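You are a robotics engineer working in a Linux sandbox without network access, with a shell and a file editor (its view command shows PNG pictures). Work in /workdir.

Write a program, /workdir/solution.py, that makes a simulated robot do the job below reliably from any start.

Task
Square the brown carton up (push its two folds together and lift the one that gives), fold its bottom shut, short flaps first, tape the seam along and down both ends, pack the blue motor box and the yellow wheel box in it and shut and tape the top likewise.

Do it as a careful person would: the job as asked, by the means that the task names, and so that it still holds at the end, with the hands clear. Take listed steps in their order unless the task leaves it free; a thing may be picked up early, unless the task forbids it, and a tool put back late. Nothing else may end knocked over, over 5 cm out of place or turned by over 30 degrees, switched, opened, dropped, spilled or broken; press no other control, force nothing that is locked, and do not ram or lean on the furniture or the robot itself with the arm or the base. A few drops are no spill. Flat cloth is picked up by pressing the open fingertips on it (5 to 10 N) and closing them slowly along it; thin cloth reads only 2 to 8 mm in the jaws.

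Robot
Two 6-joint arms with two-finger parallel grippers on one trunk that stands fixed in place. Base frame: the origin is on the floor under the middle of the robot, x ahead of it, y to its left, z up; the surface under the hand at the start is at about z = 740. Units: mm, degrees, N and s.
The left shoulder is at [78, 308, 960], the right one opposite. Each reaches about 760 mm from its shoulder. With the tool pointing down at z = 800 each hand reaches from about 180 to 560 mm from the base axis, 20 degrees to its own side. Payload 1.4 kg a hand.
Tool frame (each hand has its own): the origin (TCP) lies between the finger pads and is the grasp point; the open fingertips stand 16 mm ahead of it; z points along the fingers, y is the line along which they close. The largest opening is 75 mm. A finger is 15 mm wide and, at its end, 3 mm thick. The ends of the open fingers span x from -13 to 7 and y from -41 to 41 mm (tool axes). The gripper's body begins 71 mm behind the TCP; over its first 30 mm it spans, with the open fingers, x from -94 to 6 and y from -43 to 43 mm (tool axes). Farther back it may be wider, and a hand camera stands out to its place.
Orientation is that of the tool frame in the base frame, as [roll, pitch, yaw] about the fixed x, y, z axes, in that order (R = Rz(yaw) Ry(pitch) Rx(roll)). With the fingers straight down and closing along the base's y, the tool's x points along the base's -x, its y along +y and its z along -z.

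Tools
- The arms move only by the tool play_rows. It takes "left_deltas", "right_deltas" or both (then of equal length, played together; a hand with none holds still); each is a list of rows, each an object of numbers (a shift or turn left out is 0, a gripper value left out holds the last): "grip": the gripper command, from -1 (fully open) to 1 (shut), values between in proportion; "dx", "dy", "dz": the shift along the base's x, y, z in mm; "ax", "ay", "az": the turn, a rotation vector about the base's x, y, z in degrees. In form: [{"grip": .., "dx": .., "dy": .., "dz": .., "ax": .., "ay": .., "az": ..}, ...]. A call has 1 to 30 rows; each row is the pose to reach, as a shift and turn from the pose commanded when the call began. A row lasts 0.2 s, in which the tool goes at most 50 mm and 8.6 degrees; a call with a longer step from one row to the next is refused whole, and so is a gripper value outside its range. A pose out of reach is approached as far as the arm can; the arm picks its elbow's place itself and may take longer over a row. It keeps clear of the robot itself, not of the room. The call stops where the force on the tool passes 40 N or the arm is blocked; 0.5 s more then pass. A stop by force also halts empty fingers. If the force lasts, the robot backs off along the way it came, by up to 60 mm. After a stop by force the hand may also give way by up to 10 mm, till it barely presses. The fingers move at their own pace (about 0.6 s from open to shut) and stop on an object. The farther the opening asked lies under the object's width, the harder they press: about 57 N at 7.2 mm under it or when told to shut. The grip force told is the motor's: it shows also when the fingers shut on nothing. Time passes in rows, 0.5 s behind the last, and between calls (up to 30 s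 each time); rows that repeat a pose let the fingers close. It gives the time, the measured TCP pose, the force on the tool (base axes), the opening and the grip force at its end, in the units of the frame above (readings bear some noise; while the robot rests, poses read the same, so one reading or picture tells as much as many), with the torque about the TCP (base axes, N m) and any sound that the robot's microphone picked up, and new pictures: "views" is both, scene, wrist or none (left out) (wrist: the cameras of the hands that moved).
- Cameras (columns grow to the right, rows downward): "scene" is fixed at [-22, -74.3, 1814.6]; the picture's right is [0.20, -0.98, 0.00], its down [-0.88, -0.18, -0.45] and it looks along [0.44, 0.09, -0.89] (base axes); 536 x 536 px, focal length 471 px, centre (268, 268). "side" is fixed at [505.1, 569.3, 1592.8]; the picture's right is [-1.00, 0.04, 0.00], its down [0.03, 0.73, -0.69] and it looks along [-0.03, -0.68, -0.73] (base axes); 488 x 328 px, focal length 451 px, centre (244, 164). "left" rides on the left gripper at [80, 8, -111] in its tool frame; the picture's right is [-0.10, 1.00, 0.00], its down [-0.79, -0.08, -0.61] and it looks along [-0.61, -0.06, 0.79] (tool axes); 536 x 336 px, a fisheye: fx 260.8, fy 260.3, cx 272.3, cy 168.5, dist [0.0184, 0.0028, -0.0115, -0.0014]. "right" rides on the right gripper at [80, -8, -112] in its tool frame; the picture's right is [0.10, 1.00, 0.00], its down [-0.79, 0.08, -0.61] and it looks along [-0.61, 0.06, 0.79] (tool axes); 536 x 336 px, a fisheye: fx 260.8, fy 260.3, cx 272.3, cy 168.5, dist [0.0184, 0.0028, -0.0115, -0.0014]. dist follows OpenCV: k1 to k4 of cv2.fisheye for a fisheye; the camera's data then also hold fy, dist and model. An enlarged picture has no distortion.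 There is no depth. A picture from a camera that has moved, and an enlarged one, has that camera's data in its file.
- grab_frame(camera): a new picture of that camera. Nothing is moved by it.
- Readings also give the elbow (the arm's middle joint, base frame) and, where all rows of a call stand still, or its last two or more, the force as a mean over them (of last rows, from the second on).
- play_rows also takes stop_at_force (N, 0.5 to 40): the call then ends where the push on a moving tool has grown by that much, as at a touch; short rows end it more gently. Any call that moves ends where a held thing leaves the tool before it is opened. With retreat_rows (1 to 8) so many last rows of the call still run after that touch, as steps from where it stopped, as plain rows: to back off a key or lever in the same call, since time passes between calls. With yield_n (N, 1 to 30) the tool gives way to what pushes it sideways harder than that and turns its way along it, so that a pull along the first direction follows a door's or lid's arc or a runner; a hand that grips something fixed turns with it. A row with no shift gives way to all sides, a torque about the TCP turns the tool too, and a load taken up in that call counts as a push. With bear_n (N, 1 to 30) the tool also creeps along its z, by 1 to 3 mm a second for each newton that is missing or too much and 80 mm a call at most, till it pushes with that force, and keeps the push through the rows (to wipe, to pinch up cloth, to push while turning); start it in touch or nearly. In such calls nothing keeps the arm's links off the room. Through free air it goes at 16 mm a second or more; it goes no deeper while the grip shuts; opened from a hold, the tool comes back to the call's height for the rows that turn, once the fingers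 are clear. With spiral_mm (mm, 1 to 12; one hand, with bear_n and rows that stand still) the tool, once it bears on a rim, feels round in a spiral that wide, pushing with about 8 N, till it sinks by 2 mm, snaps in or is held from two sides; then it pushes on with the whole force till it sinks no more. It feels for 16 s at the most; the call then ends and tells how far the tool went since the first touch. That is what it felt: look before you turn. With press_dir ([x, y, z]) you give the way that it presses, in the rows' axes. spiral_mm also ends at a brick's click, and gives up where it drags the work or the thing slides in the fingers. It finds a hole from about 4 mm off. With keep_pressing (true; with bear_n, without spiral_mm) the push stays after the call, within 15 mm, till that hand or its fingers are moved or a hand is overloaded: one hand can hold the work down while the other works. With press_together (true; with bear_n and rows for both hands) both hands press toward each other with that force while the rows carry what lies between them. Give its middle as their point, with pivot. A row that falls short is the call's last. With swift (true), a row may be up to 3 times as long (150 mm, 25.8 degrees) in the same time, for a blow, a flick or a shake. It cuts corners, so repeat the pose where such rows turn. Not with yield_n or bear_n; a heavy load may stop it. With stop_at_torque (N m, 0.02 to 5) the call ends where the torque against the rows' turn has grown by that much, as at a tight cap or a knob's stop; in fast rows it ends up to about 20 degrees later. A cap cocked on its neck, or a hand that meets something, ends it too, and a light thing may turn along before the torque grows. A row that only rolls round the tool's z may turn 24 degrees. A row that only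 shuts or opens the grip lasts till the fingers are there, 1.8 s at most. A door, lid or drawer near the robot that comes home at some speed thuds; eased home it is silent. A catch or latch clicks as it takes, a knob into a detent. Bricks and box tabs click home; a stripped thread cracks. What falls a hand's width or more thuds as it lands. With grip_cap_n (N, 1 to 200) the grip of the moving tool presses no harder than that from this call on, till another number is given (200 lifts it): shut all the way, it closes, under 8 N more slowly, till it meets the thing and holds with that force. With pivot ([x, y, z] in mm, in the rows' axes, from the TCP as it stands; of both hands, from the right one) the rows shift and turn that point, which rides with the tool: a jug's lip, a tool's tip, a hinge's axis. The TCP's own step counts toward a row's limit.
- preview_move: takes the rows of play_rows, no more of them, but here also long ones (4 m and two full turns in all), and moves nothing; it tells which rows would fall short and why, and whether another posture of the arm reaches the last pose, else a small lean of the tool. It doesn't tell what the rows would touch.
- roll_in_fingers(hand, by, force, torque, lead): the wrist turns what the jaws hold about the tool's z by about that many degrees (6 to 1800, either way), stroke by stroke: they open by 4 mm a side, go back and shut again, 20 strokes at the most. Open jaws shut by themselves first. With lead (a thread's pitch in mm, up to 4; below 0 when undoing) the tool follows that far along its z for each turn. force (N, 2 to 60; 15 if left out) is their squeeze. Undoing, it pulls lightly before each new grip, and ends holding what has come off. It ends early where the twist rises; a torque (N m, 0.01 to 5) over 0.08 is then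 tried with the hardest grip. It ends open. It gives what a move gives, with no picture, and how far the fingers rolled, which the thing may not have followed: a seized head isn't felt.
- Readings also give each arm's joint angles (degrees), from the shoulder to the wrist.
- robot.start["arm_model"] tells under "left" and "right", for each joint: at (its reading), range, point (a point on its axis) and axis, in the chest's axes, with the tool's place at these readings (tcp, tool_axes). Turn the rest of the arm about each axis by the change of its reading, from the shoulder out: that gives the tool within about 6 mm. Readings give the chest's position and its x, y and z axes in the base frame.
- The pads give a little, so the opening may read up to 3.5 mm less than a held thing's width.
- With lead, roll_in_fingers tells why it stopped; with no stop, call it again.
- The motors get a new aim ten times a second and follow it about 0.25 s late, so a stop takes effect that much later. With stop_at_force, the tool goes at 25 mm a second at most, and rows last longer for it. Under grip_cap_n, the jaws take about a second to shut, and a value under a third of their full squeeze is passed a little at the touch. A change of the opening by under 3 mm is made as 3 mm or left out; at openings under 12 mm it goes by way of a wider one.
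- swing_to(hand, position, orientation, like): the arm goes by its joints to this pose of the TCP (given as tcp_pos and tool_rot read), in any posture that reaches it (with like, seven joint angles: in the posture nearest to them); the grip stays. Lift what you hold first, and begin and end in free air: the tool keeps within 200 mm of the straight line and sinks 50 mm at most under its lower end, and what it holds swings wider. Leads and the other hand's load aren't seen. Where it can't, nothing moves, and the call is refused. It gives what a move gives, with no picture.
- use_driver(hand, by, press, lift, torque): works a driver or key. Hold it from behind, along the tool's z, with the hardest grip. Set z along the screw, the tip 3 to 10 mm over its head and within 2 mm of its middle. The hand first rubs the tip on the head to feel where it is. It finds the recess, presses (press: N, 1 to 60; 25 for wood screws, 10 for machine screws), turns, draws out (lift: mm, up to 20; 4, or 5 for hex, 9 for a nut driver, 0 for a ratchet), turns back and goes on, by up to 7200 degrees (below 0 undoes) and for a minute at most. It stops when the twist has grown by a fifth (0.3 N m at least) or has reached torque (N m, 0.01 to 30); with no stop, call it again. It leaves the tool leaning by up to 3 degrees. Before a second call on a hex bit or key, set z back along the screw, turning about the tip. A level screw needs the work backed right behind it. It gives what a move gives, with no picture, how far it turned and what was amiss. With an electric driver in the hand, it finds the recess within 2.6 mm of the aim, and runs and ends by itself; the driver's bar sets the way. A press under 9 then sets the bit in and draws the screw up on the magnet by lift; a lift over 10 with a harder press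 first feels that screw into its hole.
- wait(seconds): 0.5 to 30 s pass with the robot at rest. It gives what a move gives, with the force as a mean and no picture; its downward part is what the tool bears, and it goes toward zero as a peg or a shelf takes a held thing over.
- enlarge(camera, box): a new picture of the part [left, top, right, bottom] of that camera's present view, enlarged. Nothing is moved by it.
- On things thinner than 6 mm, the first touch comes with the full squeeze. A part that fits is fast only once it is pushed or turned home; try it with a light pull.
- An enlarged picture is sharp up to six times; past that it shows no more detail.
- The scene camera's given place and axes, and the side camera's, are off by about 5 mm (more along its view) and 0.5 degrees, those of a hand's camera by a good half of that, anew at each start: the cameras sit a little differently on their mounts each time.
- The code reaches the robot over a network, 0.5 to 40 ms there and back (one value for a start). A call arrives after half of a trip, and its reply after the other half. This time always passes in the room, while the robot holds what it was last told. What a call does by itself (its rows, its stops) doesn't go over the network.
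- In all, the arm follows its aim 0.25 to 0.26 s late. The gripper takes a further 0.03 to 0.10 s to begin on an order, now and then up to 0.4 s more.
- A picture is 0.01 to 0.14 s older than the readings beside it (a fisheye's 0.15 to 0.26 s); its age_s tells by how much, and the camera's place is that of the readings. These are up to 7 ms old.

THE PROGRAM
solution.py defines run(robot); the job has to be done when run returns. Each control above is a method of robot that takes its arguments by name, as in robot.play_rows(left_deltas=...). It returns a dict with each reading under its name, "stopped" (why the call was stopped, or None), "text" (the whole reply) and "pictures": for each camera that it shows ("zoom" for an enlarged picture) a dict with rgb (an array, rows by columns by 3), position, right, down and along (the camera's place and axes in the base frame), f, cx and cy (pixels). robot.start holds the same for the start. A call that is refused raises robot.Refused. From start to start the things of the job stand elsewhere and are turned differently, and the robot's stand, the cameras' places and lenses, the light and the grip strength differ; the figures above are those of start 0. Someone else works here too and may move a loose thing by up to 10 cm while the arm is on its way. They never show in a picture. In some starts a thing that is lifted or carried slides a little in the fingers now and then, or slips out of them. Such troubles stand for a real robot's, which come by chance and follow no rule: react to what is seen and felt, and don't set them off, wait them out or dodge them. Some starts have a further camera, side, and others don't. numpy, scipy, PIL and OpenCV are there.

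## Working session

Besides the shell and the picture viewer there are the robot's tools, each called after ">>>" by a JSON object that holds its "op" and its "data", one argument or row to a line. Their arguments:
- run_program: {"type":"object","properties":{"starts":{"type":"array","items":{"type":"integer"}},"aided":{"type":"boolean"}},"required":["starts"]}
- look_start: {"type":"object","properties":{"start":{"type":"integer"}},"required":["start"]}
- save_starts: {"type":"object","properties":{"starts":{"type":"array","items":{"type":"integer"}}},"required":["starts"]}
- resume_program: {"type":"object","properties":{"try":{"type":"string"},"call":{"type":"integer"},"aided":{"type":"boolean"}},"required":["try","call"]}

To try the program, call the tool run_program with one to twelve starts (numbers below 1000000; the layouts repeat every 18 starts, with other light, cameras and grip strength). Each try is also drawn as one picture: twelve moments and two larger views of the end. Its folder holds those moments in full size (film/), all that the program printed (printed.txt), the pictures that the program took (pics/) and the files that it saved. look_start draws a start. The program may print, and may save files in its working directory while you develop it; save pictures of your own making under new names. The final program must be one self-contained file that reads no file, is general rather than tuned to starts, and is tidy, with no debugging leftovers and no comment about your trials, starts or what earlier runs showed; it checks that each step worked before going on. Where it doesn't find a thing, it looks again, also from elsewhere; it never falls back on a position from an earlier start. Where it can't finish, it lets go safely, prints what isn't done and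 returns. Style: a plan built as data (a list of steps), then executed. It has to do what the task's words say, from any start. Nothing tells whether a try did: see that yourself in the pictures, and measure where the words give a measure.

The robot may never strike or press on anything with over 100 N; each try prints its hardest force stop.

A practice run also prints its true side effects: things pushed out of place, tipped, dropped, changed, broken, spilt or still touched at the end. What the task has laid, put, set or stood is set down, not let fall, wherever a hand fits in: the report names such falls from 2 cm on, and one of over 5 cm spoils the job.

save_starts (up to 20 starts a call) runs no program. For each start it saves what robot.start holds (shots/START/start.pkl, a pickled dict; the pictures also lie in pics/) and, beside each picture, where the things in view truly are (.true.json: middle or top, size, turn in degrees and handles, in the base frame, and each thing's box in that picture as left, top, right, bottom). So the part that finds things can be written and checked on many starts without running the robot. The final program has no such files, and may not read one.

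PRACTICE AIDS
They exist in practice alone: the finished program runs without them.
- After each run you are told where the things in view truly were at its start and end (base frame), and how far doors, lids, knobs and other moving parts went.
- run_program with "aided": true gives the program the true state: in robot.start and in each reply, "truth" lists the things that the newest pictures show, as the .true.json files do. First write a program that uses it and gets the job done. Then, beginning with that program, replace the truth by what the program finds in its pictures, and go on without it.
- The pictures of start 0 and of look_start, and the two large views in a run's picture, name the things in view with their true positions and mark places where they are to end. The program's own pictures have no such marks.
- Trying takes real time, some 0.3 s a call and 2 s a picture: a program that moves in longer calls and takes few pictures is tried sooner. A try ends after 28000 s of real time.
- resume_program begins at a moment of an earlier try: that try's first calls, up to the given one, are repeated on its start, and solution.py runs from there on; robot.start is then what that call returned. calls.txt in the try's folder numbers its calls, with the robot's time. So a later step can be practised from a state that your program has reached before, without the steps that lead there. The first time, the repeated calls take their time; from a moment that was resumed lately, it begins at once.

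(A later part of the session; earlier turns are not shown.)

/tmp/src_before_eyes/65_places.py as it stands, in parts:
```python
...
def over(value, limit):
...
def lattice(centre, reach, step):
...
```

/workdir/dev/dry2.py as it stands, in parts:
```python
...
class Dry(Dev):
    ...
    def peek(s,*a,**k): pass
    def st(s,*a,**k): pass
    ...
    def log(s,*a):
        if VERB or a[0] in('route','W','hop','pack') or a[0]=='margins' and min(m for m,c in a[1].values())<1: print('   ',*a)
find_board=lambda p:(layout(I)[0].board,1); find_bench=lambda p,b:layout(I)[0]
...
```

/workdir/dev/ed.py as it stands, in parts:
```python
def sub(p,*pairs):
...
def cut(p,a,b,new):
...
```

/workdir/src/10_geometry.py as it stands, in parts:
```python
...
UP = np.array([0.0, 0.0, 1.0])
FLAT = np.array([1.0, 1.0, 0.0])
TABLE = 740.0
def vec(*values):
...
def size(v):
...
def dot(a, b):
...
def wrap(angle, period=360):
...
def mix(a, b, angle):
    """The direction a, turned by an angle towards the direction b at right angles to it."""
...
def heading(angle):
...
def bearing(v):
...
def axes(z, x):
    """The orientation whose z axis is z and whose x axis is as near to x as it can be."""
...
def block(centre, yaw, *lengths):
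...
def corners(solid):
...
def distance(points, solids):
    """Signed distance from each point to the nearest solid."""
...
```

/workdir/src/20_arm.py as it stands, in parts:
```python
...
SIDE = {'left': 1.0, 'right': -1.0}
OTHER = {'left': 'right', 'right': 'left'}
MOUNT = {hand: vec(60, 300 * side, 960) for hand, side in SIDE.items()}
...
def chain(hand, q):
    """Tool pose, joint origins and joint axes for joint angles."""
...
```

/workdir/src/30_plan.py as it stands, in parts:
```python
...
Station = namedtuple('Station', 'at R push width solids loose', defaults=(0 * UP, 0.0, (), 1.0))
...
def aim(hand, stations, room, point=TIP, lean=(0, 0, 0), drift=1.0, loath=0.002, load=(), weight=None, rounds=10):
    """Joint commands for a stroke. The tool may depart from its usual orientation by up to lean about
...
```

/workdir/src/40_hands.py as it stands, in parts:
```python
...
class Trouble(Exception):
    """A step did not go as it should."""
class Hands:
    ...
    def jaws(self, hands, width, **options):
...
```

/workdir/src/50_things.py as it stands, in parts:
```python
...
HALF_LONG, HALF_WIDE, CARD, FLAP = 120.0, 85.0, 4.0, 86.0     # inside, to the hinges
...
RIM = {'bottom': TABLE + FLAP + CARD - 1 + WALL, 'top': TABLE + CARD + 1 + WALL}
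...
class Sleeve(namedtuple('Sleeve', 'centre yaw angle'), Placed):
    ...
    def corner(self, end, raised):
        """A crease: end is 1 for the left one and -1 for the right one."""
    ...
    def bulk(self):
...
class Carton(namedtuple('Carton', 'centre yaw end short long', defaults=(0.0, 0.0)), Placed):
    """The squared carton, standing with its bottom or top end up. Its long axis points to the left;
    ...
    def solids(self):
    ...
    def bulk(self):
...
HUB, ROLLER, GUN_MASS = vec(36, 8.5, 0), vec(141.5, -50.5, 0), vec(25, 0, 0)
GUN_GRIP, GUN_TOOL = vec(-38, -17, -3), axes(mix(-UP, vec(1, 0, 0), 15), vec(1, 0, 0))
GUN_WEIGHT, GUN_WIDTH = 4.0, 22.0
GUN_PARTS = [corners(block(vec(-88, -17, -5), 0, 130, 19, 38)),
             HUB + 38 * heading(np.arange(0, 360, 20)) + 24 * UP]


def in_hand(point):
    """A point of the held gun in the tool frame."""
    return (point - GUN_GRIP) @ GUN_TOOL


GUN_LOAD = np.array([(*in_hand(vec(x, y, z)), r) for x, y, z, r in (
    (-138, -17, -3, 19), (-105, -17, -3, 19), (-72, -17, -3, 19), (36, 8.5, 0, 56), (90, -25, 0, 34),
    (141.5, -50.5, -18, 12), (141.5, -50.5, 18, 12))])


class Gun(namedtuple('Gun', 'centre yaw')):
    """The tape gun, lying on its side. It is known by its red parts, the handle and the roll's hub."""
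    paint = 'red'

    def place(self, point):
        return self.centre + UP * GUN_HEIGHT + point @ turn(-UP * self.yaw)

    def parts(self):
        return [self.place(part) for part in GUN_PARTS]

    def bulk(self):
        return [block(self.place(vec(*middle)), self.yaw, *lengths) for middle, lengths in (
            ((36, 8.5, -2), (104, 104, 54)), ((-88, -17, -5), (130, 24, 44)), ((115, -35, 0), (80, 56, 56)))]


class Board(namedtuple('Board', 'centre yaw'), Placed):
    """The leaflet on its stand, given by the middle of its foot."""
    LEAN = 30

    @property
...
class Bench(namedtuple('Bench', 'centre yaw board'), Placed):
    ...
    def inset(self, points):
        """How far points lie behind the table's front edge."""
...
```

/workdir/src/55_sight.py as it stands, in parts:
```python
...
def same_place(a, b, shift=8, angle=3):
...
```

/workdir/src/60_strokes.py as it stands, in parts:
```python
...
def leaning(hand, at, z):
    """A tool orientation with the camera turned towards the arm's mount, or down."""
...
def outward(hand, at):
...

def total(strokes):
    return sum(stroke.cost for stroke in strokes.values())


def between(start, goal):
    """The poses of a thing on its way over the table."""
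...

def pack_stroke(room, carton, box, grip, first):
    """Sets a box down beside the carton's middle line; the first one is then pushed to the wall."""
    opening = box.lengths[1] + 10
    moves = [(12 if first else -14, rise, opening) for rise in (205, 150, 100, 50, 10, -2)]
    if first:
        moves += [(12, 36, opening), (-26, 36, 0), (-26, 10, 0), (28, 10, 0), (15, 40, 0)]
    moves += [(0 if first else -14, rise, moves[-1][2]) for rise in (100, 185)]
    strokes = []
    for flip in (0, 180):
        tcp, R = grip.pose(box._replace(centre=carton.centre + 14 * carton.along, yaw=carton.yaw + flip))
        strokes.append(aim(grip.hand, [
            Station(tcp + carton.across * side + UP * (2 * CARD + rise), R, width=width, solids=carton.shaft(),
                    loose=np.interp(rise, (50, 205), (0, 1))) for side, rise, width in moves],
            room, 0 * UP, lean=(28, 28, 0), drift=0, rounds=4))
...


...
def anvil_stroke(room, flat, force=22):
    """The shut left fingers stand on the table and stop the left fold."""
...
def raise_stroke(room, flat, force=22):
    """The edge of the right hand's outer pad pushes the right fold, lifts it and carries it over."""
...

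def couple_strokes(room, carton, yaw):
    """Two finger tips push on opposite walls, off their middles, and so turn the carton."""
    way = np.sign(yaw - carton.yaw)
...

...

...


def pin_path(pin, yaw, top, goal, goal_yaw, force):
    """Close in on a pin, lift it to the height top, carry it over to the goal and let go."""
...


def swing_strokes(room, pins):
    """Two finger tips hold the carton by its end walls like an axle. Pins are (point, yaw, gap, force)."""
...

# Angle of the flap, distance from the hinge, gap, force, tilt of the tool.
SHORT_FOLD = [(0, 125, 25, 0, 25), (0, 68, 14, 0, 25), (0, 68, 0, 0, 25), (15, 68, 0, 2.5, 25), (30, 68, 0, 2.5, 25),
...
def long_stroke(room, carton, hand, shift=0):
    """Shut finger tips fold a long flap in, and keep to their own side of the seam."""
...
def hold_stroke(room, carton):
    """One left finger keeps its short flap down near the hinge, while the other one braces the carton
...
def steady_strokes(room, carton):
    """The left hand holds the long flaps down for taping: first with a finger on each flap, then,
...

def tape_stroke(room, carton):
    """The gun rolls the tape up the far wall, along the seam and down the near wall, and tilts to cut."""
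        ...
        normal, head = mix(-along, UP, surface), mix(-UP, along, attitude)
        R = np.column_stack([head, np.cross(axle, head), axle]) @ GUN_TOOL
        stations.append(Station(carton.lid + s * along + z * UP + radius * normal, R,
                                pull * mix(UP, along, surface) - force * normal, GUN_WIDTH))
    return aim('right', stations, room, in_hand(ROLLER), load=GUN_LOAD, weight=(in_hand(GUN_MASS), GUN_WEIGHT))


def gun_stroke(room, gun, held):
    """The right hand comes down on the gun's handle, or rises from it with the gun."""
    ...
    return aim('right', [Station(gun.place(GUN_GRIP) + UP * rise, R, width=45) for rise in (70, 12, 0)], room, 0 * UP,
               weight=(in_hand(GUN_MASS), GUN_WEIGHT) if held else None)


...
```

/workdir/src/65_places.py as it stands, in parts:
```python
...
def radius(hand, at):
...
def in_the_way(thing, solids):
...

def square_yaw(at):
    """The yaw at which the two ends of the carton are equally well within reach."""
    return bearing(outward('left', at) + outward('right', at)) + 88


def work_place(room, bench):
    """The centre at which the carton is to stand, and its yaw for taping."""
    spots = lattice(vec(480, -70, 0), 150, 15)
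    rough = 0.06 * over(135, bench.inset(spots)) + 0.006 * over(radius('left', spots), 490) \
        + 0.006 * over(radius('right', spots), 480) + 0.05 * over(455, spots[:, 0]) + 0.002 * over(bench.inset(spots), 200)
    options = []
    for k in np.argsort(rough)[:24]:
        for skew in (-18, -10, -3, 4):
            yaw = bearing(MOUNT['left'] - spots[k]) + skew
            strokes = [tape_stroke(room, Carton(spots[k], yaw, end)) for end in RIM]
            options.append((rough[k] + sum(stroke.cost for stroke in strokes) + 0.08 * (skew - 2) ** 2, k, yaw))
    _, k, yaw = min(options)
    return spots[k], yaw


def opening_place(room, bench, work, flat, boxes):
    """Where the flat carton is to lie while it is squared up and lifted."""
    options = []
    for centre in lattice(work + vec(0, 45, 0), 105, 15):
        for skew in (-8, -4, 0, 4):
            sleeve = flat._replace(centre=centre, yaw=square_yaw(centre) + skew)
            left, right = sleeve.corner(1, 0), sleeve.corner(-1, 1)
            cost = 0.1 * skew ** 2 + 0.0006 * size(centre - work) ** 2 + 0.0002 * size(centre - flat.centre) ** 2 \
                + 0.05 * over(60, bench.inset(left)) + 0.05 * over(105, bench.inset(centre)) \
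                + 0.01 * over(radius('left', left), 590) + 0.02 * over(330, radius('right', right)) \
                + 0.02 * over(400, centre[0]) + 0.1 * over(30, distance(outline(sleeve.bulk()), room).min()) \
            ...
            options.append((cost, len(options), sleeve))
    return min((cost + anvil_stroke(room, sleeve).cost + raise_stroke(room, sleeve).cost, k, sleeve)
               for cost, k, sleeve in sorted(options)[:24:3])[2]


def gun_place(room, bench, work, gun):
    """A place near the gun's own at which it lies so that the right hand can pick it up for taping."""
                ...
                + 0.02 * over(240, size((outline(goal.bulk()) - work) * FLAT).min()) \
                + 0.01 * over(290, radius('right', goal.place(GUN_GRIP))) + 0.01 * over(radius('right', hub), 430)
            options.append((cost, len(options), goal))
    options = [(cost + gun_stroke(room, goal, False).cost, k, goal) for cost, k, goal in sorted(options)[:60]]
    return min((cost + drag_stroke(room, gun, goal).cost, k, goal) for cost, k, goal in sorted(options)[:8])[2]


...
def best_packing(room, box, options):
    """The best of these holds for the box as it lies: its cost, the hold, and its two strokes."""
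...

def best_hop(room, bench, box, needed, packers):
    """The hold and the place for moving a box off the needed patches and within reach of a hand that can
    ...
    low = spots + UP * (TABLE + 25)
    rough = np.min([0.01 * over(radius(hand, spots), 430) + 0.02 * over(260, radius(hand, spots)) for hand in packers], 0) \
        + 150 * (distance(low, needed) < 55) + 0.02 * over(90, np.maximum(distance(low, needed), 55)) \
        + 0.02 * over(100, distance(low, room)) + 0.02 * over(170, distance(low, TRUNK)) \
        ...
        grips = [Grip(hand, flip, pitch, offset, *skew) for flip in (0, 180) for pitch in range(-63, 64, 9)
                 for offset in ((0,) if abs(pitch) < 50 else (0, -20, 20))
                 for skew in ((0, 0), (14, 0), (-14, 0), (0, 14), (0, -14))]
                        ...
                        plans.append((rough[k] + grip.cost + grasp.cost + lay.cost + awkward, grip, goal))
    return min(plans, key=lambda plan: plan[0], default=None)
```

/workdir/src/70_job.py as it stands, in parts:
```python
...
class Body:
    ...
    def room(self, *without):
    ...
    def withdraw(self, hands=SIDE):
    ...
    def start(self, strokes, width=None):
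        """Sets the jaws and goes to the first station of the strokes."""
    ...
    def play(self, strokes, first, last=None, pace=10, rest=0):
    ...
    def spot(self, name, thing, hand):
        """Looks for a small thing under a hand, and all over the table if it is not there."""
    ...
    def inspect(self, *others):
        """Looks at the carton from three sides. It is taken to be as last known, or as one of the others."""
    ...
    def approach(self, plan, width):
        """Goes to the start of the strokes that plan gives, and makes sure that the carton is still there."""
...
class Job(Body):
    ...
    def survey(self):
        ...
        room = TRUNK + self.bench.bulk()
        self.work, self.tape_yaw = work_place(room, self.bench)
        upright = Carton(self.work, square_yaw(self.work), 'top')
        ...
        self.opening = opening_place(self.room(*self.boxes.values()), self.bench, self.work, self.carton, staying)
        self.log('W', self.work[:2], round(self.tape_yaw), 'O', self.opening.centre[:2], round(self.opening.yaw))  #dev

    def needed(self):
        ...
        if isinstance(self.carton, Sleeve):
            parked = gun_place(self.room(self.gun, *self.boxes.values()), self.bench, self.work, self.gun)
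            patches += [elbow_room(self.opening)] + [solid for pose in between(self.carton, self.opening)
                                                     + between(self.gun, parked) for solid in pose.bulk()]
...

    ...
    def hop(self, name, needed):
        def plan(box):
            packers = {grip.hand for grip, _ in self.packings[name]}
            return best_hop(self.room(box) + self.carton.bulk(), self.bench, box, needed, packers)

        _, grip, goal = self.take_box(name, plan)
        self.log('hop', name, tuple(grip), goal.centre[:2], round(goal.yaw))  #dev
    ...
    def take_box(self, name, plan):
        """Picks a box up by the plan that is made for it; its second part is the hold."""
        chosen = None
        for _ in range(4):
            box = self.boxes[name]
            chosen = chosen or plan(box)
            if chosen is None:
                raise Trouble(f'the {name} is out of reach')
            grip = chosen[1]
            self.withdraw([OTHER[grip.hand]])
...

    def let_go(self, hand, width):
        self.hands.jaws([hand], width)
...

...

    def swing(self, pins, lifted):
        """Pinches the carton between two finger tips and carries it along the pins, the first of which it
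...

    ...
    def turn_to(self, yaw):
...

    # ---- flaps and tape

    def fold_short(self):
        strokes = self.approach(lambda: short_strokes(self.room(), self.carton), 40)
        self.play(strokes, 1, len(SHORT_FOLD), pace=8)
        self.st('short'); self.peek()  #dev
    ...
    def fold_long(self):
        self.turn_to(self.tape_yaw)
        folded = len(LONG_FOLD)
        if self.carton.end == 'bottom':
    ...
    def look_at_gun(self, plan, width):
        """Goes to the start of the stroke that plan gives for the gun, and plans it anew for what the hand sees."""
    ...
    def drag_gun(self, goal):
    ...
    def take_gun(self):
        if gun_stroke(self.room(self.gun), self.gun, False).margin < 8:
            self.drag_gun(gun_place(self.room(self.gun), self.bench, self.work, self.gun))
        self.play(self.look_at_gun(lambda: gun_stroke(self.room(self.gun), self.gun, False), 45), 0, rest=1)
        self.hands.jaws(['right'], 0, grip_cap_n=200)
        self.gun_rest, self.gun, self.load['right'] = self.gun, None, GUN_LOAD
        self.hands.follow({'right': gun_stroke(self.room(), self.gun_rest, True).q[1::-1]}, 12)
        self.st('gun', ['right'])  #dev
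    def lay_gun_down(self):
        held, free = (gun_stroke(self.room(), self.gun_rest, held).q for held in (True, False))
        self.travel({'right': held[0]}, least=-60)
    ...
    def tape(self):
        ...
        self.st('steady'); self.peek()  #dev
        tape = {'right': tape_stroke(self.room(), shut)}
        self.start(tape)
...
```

```bash
cd /workdir && cp -r src /tmp/src_2130 && python3 - <<'E'
exec(open('dev/ed.py').read())
cut('src/50_things.py',"GUN_GRIP, GUN_TOOL = vec","class Gun(",'''GUN_WEIGHT, GUN_WIDTH = 4.0, 22.0
GUN_PARTS = [corners(block(vec(-88, -17, -5), 0, 130, 19, 38)),
             HUB + 38 * heading(np.arange(0, 360, 20)) + 24 * UP]
GUN_BALLS = vec((-138, -17, -3, 19), (-105, -17, -3, 19), (-72, -17, -3, 19), (36, 8.5, 0, 56), (90, -25, 0, 34),
                (141.5, -50.5, -18, 12), (141.5, -50.5, 18, 12))


class Hold(namedtuple('Hold', 'place tilt cost')):
    """A hold on the gun's handle. Farther back and more tilted it is less firm, but keeps the hand higher."""

    @property
    def grip(self):
        return vec(self.place, -17, -3)

    @property
    def tool(self):
        return axes(mix(-UP, vec(1, 0, 0), self.tilt), vec(1, 0, 0))

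    def in_hand(self, points):
        return (points - self.grip) @ self.tool

    @property
    def load(self):
        return np.column_stack([self.in_hand(GUN_BALLS[:, :3]), GUN_BALLS[:, 3]])

    @property
    def weight(self):
        return self.in_hand(GUN_MASS), GUN_WEIGHT


HOLDS = Hold(-38, 15, 0), Hold(-60, 22, 20), Hold(-80, 29, 40)


''')
sub('src/60_strokes.py',
"def tape_stroke(room, carton):","def tape_stroke(room, carton, hold):",
"axle]) @ GUN_TOOL","axle]) @ hold.tool",
"in_hand(ROLLER), load=GUN_LOAD, weight=(in_hand(GUN_MASS), GUN_WEIGHT))","hold.in_hand(ROLLER), load=hold.load, weight=hold.weight)",
"def gun_stroke(room, gun, held):","def gun_stroke(room, gun, hold, held=False):",
"@ GUN_TOOL\n    return aim('right', [Station(gun.place(GUN_GRIP)","@ hold.tool\n    return aim('right', [Station(gun.place(hold.grip)",
"weight=(in_hand(GUN_MASS), GUN_WEIGHT) if held else None)","weight=hold.weight if held else None)")
cut('src/60_strokes.py',"def couple_strokes(","def pin_path(",'''def push_stroke(room, hand, poses, wall, offset):
    """Shut finger tips push the standing carton through its poses. The wall is given by the angle from the
    carton's long axis to the way of the push, and the offset counts to the right of the wall's middle."""
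    def station(pose, gap=0, rise=0):
        inward, half = heading(pose.yaw + wall), HALF_WIDE if wall % 180 else HALF_LONG
        at = pose.centre + offset * np.cross(inward, UP) - (half + CARD + 3 + gap) * inward + UP * (pose.rim - 25 + rise)
        return Station(at, leaning(hand, at, inward + 0.7 * outward(hand, at) - UP), 0.5 * inward, 0, pose.solids())

    moves = [(poses[0], 45, 30), (poses[0], 20), *((pose,) for pose in poses), (poses[-1], 20), (poses[-1], 45, 30)]
    return aim(hand, [station(*move) for move in moves], room, lean=(50, 50, 110))


def couple_strokes(room, carton, goal):
    """Two hands push on opposite walls, off their middles, and so turn the carton."""
    way, poses = np.sign(goal.yaw - carton.yaw), between(carton, goal)
    return min(({hand: push_stroke(room, hand, poses, wall + 90 * side, way * offset) for hand, side in SIDE.items()}
                for wall, offset in ((90, 60), (90 - 90 * way, 92))), key=total)


def shove_strokes(room, carton, goal):
    """One hand pushes on the middle of a wall, which shifts the carton towards its goal."""
    gains = {wall: dot(goal.centre - carton.centre, heading(carton.yaw + wall)) for wall in range(0, 360, 90)}
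    wall = max(gains, key=gains.get)
    poses = between(carton, carton._replace(centre=carton.centre + gains[wall] * heading(carton.yaw + wall)))
    return min(({hand: push_stroke(room, hand, poses, wall, 0)} for hand in SIDE), key=total)


''')
sub('src/60_strokes.py',"def pack_stroke(",'''def nudge_stroke(room, box, hand):
    """Shut finger tips push a far box at one end of its near side, which turns its length towards the arm.
    Gives the stroke and the box as it then lies."""
    skew = wrap(box.yaw - bearing(box.centre - MOUNT[hand]), 180)
    box = box._replace(yaw=bearing(box.centre - MOUNT[hand]) + skew)
    way, pivot = np.sign(skew), box.centre - 24 * box.along
    poses = [box._replace(centre=pivot + 24 * heading(yaw), yaw=yaw)
             for yaw in box.yaw - np.linspace(0, np.clip(skew, -35, 35), 4)]
    stations = []
    for pose, gap, rise in ((box, 40, 50), (box, 15, 0), *((pose, 0, 0) for pose in poses), (poses[-1], 25, 40)):
        at = pose.at(box.lengths[0] / 2 - 12, -way * (box.lengths[1] / 2 + 4 + gap), 24 + rise)
        R = leaning(hand, at, mix(-UP, outward(hand, at), 45))
        stations.append(Station(at, R, way * pose.across * (gap == 0), 0, pose.bulk()))
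    return aim(hand, stations, room, lean=(30, 30, 110)), poses[-1]


def pack_stroke(''')
cut('src/65_places.py',"def work_place(","def opening_place(",'''def work_place(room, bench):
    """The centre at which the carton is to stand, its yaw for taping, and the hold on the gun."""
    spots = lattice(vec(450, -70, 0), 150, 12)
    board, left, right = bench.board.bulk(), radius('left', spots), radius('right', spots)
    rough = 0.06 * over(135, bench.inset(spots)) + 0.3 * over(170, distance(spots + TABLE * UP, board)) \\
        + 0.1 * over(210, distance(spots + 900 * UP, room)) + 0.05 * over(np.minimum(left, right), 465) \\
        + 0.004 * over(left, 510) + 0.004 * over(right, 470)
    options = []
    for k in np.flatnonzero(rough < rough.min() + 50):
        for skew, hold in itertools.product((-14, -7, 0, 7), HOLDS):
            yaw = bearing(MOUNT['left'] - spots[k]) + skew
            cost = rough[k] + hold.cost + 0.05 * skew ** 2 + 3 * tape_stroke(room, Carton(spots[k], yaw, 'top'), hold).cost
            options.append((cost, k, yaw, hold))

    def whole_cost(option):
        cost, k, yaw, hold = option
        bottom, top = (Carton(spots[k], yaw, end) for end in RIM)
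        return cost + 3 * tape_stroke(room, bottom, hold).cost + sum(stroke.cost for stroke in steady_strokes(room, top)) \\
            + total({hand: long_stroke(room, top, hand) for hand in SIDE}) + hold_stroke(room, top).cost

    _, k, yaw, hold = min(sorted(options)[:40:2], key=whole_cost)
    return spots[k], yaw, hold


''')
sub('src/65_places.py',
"    return min((cost + anvil_stroke(room, sleeve).cost + raise_stroke(room, sleeve).cost, k, sleeve)\n               for cost, k, sleeve in sorted(options)[:24:3])[2]",
"    return min((cost + anvil_stroke(room, sleeve).cost + raise_stroke(room, sleeve).cost\n                + total(stand_strokes(room, sleeve._replace(angle=90), work)), k, sleeve)\n               for cost, k, sleeve in sorted(options)[:60:4])[2]",
"def gun_place(room, bench, work, gun):","def gun_place(room, bench, work, gun, hold):",
"goal.place(GUN_GRIP)","goal.place(hold.grip)",
"gun_stroke(room, goal, False)","gun_stroke(room, goal, hold)",
"def best_hop(room, bench, box, needed, packers):","def best_hop(room, bench, box, needed, packings):",
"for hand in packers], 0) \\\n        + 150","\n                    for hand in {grip.hand for grip, _ in packings} or SIDE], 0) \\\n        + 150",
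"(0, -20, 20))","(0, -24, 24))",
"    return min(plans, key=lambda plan: plan[0], default=None)\n\n",'''    plans.sort(key=lambda plan: plan[0])
    final = (plan for plan in plans[:120] if not in_the_way(plan[2], needed) and best_packing(room, plan[2], packings))
    return next(itertools.chain(final, plans), None)

''')
s=open('src/65_places.py').read().replace("radius(hand, spots)) \n","radius(hand, spots))\n"); open('src/65_places.py','w').write(s)
cut('src/60_strokes.py',"def pin_path(","# Angle of the flap, distance",'''def swing_strokes(room, pin, yaw, top, goal, force):
    """Two finger tips hold the carton by its end walls like an axle, lift this to the height top, carry it
    over to the goal and let go."""
    square = square_yaw(goal)
    moves = [(pin + 40 * UP, yaw, 45, 0), (pin, yaw, 18, 0), (pin, yaw, 0, 0), (pin, yaw, 0, force),
             (pin + 40 * UP, yaw, 0, force), (pin * FLAT + top * UP, yaw, 0, force),
             (goal * FLAT + top * UP, square, 0, force), (goal, square, 0, force), (goal, square, 0, 0),
             (goal, square, 20, 0), (goal + 30 * UP, square, 50, 0)]
    return {hand: aim(hand, [Station(at + side * (HALF_LONG + CARD + 2 + gap) * heading(way),
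                                     axes(-side * heading(way), -heading(way - 90)), -side * push * heading(way))
                             for at, way, gap, push in moves], room, lean=(14, 14, 120), rounds=14)
            for hand, side in SIDE.items()}


def stand_strokes(room, sleeve, work):
    """Held off its middle, the lying carton swings round so that its bottom end is up."""
    pin = (sleeve.corner(1, 0) + sleeve.corner(-1, 1)) / 2 - 35 * sleeve.across
    return swing_strokes(room, pin, sleeve.yaw, 954, work + (TABLE + 171) * UP, 4)


def flip_strokes(room, carton, work):
    """Held under its middle, the standing carton swings right round."""
    return swing_strokes(room, carton.at(0, -15, 96), carton.yaw, 900, work + 10 * carton.across + (TABLE + 95) * UP, 5)


''')
cut('src/65_places.py',"def square_yaw(","def work_place(","")
sub('src/60_strokes.py',"def total(strokes)",'''def square_yaw(at):
    """The yaw at which the two ends of the carton are equally well within reach."""
    return bearing(outward('left', at) + outward('right', at)) + 88


def total(strokes)''')
cut('src/70_job.py',"    def swing(self, pins","    # ---- flaps and tape",'''    def swing(self, plan, end):
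        """Pinches the carton between two finger tips and lifts it, so that it swings round."""
        strokes = self.approach(lambda: plan(self.room(), self.carton, self.work), 0)
        self.play(strokes, 1, 4, pace=6, rest=2)
        self.play(strokes, 4, 6, pace=6, rest=8)
        self.st('hanging'); self.peek()  #dev
        self.play(strokes, 6, -2, pace=6, rest=2)
        self.play(strokes, -2)
        before, self.carton = self.carton, Carton(self.work, square_yaw(self.work), end)
        if self.inspect(before)[2:] != (end, 0, 0):
            raise Trouble('the carton did not swing round')

    def stand_up(self):
        self.swing(stand_strokes, 'bottom')

    def turn_over(self):
        self.bring(square_yaw(self.work), 30)
        self.swing(flip_strokes, 'top')

    def bring(self, yaw, within):
        """Turns the standing carton to a yaw, and shifts it to within some distance of the work place."""
        for _ in range(7):
            goal = self.carton._replace(centre=self.work, yaw=yaw)
            if same_place(self.carton, goal, within, 4):
                return
            turning = abs(self.carton.yaw - yaw) >= 4 and size(self.carton.centre - self.work) < 40
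            plan = couple_strokes if turning else shove_strokes
            self.log(plan.__name__)  #dev
            self.play(self.approach(lambda: plan(self.room(), self.carton, goal), 0), 1)
            self.carton = goal if turning else goal._replace(yaw=self.carton.yaw)
            self.inspect()
        raise Trouble('the carton does not come to its place')

''')
sub('src/70_job.py',
"self.work, self.tape_yaw = work_place","self.work, self.tape_yaw, self.hold = work_place",
"round(self.tape_yaw), 'O'","round(self.tape_yaw), self.hold[0], 'O'",
"self.bench, self.work, self.gun)\n            patches","self.bench, self.work, self.gun, self.hold)\n            patches",
"        self.turn_to(self.tape_yaw)\n","        self.bring(self.tape_yaw, 14)\n",
"    def fold_short(self):\n","    def fold_short(self):\n        self.bring(square_yaw(self.work), 30)\n",
'''        if gun_stroke(self.room(self.gun), self.gun, False).margin < 8:
            self.drag_gun(gun_place(self.room(self.gun), self.bench, self.work, self.gun))
        self.play(self.look_at_gun(lambda: gun_stroke(self.room(self.gun), self.gun, False), 45), 0, rest=1)''',
'''        if gun_stroke(self.room(self.gun), self.gun, self.hold).margin < 8:
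            self.drag_gun(gun_place(self.room(self.gun), self.bench, self.work, self.gun, self.hold))
        self.play(self.look_at_gun(lambda: gun_stroke(self.room(self.gun), self.gun, self.hold), 45), 0, rest=1)''',
"None, GUN_LOAD","None, self.hold.load",
"self.gun_rest, True)","self.gun_rest, self.hold, True)",
"self.gun_rest, held).q","self.gun_rest, self.hold, held).q",
"tape_stroke(self.room(), shut)","tape_stroke(self.room(), shut, self.hold)",
'''        def plan(box):
            packers = {grip.hand for grip, _ in self.packings[name]}
            return best_hop(self.room(box) + self.carton.bulk(), self.bench, box, needed, packers)

''','''        def plan(box):
            return best_hop(self.room(box) + self.carton.bulk(), self.bench, box, needed, self.packings[name])

''',
'''        chosen = None
        for _ in range(4):
            box = self.boxes[name]
            chosen = chosen or plan(box)
            if chosen is None:
                raise Trouble(f'the {name} is out of reach')
''','''        for _ in range(6):
            box = self.boxes[name]
            chosen = plan(box)
            if chosen is None:
                self.nudge(name)
                continue
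''',
'''                break
            chosen = None
        else:
            raise Trouble(f'the {name} does not stay where it is')''','''                break
        else:
            raise Trouble(f'the {name} cannot be grasped')''',
"    def let_go(",'''    def nudge(self, name):
        """Turns a box that lies too far and too much across for the jaws."""
        def plan(hand):
            return nudge_stroke(self.room(self.boxes[name]) + self.carton.bulk(), self.boxes[name], hand)

        hand = min(SIDE, key=lambda hand: plan(hand)[0].cost)
        self.withdraw([OTHER[hand]])
        self.start({hand: plan(hand)[0]}, 0)
        self.boxes[name] = self.spot(name, self.boxes[name], hand)
        stroke, turned = plan(hand)
        self.log('nudge', name, hand, turned.centre[:2], round(turned.yaw))  #dev
        self.start({hand: stroke})
        self.play({hand: stroke}, 1, pace=6)
        self.boxes[name] = self.spot(name, turned, hand)

    def let_go(''')
E
sed -i "s/'route','W','hop','pack'/'route','W','hop','pack','nudge','shove_strokes'/" dev/dry2.py
cat > dev/dryall.sh <<'E'
#!/bin/bash
cd /workdir; bash dev/mk2.sh 17
python3 dev/dry2.py "${1:-[0,1,2,3,4,5,6,7,8]}" > /tmp/d1.txt 2>&1 &
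python3 dev/dry2.py "${2:-[9,10,11,12,13,14,15,16,17]}" > /tmp/d2.txt 2>&1; wait
cat /tmp/d1.txt /tmp/d2.txt | sed 's/ motor box//; s/ wheel box//; s/  */ /g' | tr '\n' ';' | sed 's/=== /\n/g' | cut -c1-900
E
bash dev/dryall.sh
```

```text
start 0; W [456. -64.] 130 -38 O [456. -34.] 77; hop yellow ('right', 0, -45, 0, 0, 0) [ 250. -700.] 145; hop blue ('left', 180, -54, 24, 0, 0) [525. 100.] -23; hop blue ('right', 180, -54, 24, 14, 0) [ 425. -575.] 293; pack blue ('right', 180, -8, 0, 0, 0); pack yellow ('right', 0, -8, 0, 0, 0);dry 58 s, robot 811 s;
start 1; W [ 480. -124.] 135 -38 O [ 465. -124.] 73; hop blue ('right', 180, -36, 0, 0, 0) [ 50. -600.] 238; nudge yellow left [704. 34.] 25; nudge yellow left [706. 20.] -10; hop yellow ('left', 180, -54, 24, 0, 0) [525. -25.] -35; hop yellow ('right', 0, 36, 0, 0, 0) [ 225. -775.] -11; margins {'l': (0, 89), 'r': (2, 27)}; pack blue ('right', 180, -8, 0, 0, 0); pack yellow ('right', 180, -8, 0, 0, 0);dry 60 s, robot 839 s;
start 2; W [456. -52.] 131 -38 O [531. 68.] 90; hop yellow ('right', 180, -18, 0, 0, 0) [ 300. -650.] -56; hop blue ('right', 180, -54, 0, 0, 0) [ 50. -700.] -61; pack blue ('right', 180, -8, 0, 0, 0); pack yellow ('right', 180, -8, 14, 0, 0);dry 70 s, robot 807 s;
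start 3; W [396. -76.] 132 -80 O [366. 74.] 95; hop blue ('left', 0, 9, 0, 0, 0) [225. 275.] 231; hop blue ('left', 0, 9, 0, 0, 0) [350. 325.] 185; hop blue ('left', 0, 9, 0, 0, 0) [225. 275.] 231; hop blue ('left', 0, 9, 0, 0, 0) [350. 325.] 185; TROUBLE 3 clear the work place found no good place for the blue ;dry 48 s, robot 107 s;
start 4; W [ 336. -208.] 119 -80 O [ 411. -268.] 65; hop yellow ('left', 180, 0, 0, 0, 0) [425. 150.] -22; hop yellow ('right', 0, 9, 0, 0, 14) [ 175. -625.] 109; hop blue ('left', 180, 9, 0, 0, 0) [250. 225.] -22; hop blue ('right', 0, -36, 0, 0, 14) [ 500. -625.] 144; hop blue ('right', 0, -27, 0, 0, 0) [ 600. -400.] 170; hop blue ('right', 0, -27, 0, 0, 0) [ 500. -625.] 144; TROUBLE 3 clear the work place found no good place for the blue ;dry 48 s, robot 198 s;
start 5; W [456. -64.] 130 -38 O [441. -49.] 75; nudge yellow right [ 706. -154.] 38; hop yellow ('right', 180, -54, 0, 0, 0) [ 150. -700.] -47; hop blue ('left', 0, -54, 0, 0, 0) [500. 50.] 150; hop blue ('right', 0, -54, 0, 0, 0) [ 300. -700.] 91; pack blue ('right', 0, -8, 0, 0, 0); pack yellow ('right', 180, -8, 0, 0, 0);dry 63 s, robot 829 s;
start 6; W [ 504. -136.] 136 -38 O [ 489. -151.] 70; hop yellow ('right', 0, -36, 0, 0, 0) [ 150. -725.] 102; hop blue ('right', 180, -45, 0, 0, 0) [ -25. -575.] -47; margins {'l': (-1, 129), 'r': (2, 26)}; pack blue ('right', 180, -8, 0, 0, 0); pack yellow ('right', 0, -8, 0, 0, 0);dry 55 s, robot 786 s;
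start 7; W [456. -52.] 131 -38 O [426. 83.] 100; hop blue ('left', 0, -18, 0, 0, 0) [300. -25.] 126; hop blue ('right', 180, 0, 0, 0, 0) [ 325. -550.] -43; pack blue ('right', 180, -8, 0, 0, 0); pack yellow ('left', 0, 8, 14, 0, 0); margins {'l': (-1, 153)};dry 72 s, robot 766 s;
start 8; W [456. -64.] 130 -38 O [441. -49.] 75; hop yellow ('right', 180, -18, 0, 0, 0) [ 50. -725.] -91; hop blue ('right', 180, -54, 0, 0, 0) [ 300. -700.] 271; pack blue ('right', 180, -8, 0, 0, 0); pack yellow ('right', 180, -8, 0, 0, 0);dry 65 s, robot 815 s;
start 9; W [456. -52.] 131 -38 O [426. 98.] 97; hop blue ('left', 0, -9, 0, 0, 0) [300. 275.] 174; hop blue ('left', 0, 0, 0, 0, 0) [375. 275.] 175; hop blue ('left', 0, 0, 0, 0, 0) [300. 275.] 174; hop blue ('left', 0, 0, 0, 0, 0) [375. 275.] 175; TROUBLE 3 clear the work place found no good place for the blue ;dry 53 s, robot 101 s;
start 10; W [444. -16.] 134 -38 O [459. 74.] 91; hop yellow ('right', 180, -18, 0, 0, 0) [ 250. -625.] -60; hop blue ('left', 180, -54, 24, 0, 0) [450. 125.] -24; hop blue ('right', 180, -45, 0, 14, 0) [ 75. -750.] -88; pack blue ('right', 180, -8, 0, 0, 0); pack yellow ('right', 180, -8, 14, 0, 0);dry 80 s, robot 860 s;
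start 11; W [456. 32.] 139 -38 O [501. 122.] 99; hop yellow ('right', 180, -27, 0, 0, 0) [ 225. -600.] -61; hop blue ('right', 0, -27, 0, 0, 0) [425. 75.] 226; hop blue ('left', 0, 0, 0, 0, 0) [450. 125.] 156; hop blue ('left', 0, 0, 0, 0, 0) [400. 100.] 150; hop blue ('left', 0, 0, 0, 0, 0) [450. 125.] 156; TROUBLE 3 clear the work place found no good place for the blue ;dry 58 s, robot 132 s;
start 12; W [444. -16.] 134 -38 O [459. 74.] 91; hop yellow ('right', 180, -9, 0, 0, -14) [ 250. -600.] -58; hop blue ('left', 180, -36, 0, 0, 0) [450. 125.] -24; hop blue ('right', 180, -45, 0, 14, 0) [ 75. -750.] -88; pack blue ('right', 180, -8, 0, 0, 0); pack yellow ('right', 180, -8, 0, 0, 0);dry 76 s, robot 855 s;
start 13; W [432. -64.] 129 -38 O [387. 86.] 96; hop blue ('left', 0, 9, 0, 0, 0) [275. 325.] 187; hop blue ('left', 0, 9, 0, 0, 0) [350. 325.] 185; hop blue ('left', 0, 9, 0, 0, 0) [275. 325.] 187; hop blue ('left', 0, 9, 0, 0, 0) [350. 325.] 185; TROUBLE 3 clear the work place found no good place for the blue ;dry 55 s, robot 102 s;
start 14; W [444. -40.] 131 -38 O [414. 50.] 93; hop blue ('right', 180, -9, 0, 0, 0) [ 0. -700.] -99; hop yellow ('left', 0, -27, 0, 0, 0) [425. 75.] 148; hop yellow ('right', 180, 27, 0, 0, 0) [ 200. -700.] 199; pack blue ('right', 180, -8, 0, 0, 0); pack yellow ('right', 180, -8, 0, 0, 0);dry 88 s, robot 859 s;
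start 15; W [456. -64.] 130 -38 O [441. -49.] 75; hop yellow ('left', 0, -27, 0, 0, 0) [625. 200.] 170; hop yellow ('left', 0, -27, 0, 0, 0) [525. 100.] 157; hop yellow ('right', 0, -54, 24, 14, 0) [ 175. -700.] 106; margins {'r': (-8, 795)}; TROUBLE 3 clear the work place the hands cannot reach there ;dry 45 s, robot 84 s;
start 16; W [ 468. -112.] 135 -38 O [498. -67.] 74; hop blue ('right', 180, -54, 0, 0, 0) [ 275. -675.] -60; nudge yellow left [711. 89.] -54; hop yellow ('left', 180, -54, 24, 14, 0) [625. 100.] 311; hop yellow ('left', 180, -54, 0, 0, 0) [675. 75.] -20; hop yellow ('left', 180, -45, 0, 0, 0) [600. 100.] -20; hop yellow ('left', 180, -45, 0, 0, 0) [650. 150.] -14; TROUBLE 3 clear the work place found no good place for the yellow ;dry 47 s, robot 144 s;
start 17; W [432. -76.] 128 -38 O [417. 59.] 94; hop blue ('left', 0, 9, 0, 0, 0) [275. 300.] 180; hop blue ('left', 0, 9, 0, 0, 0) [350. 300.] 180; hop blue ('left', 0, 9, 0, 0, 0) [275. 300.] 180; hop blue ('left', 0, 9, 0, 0, 0) [350. 300.] 180; TROUBLE 3 clear the work place found no good place for the blue ;dry 61 s, robot 102 s;
```

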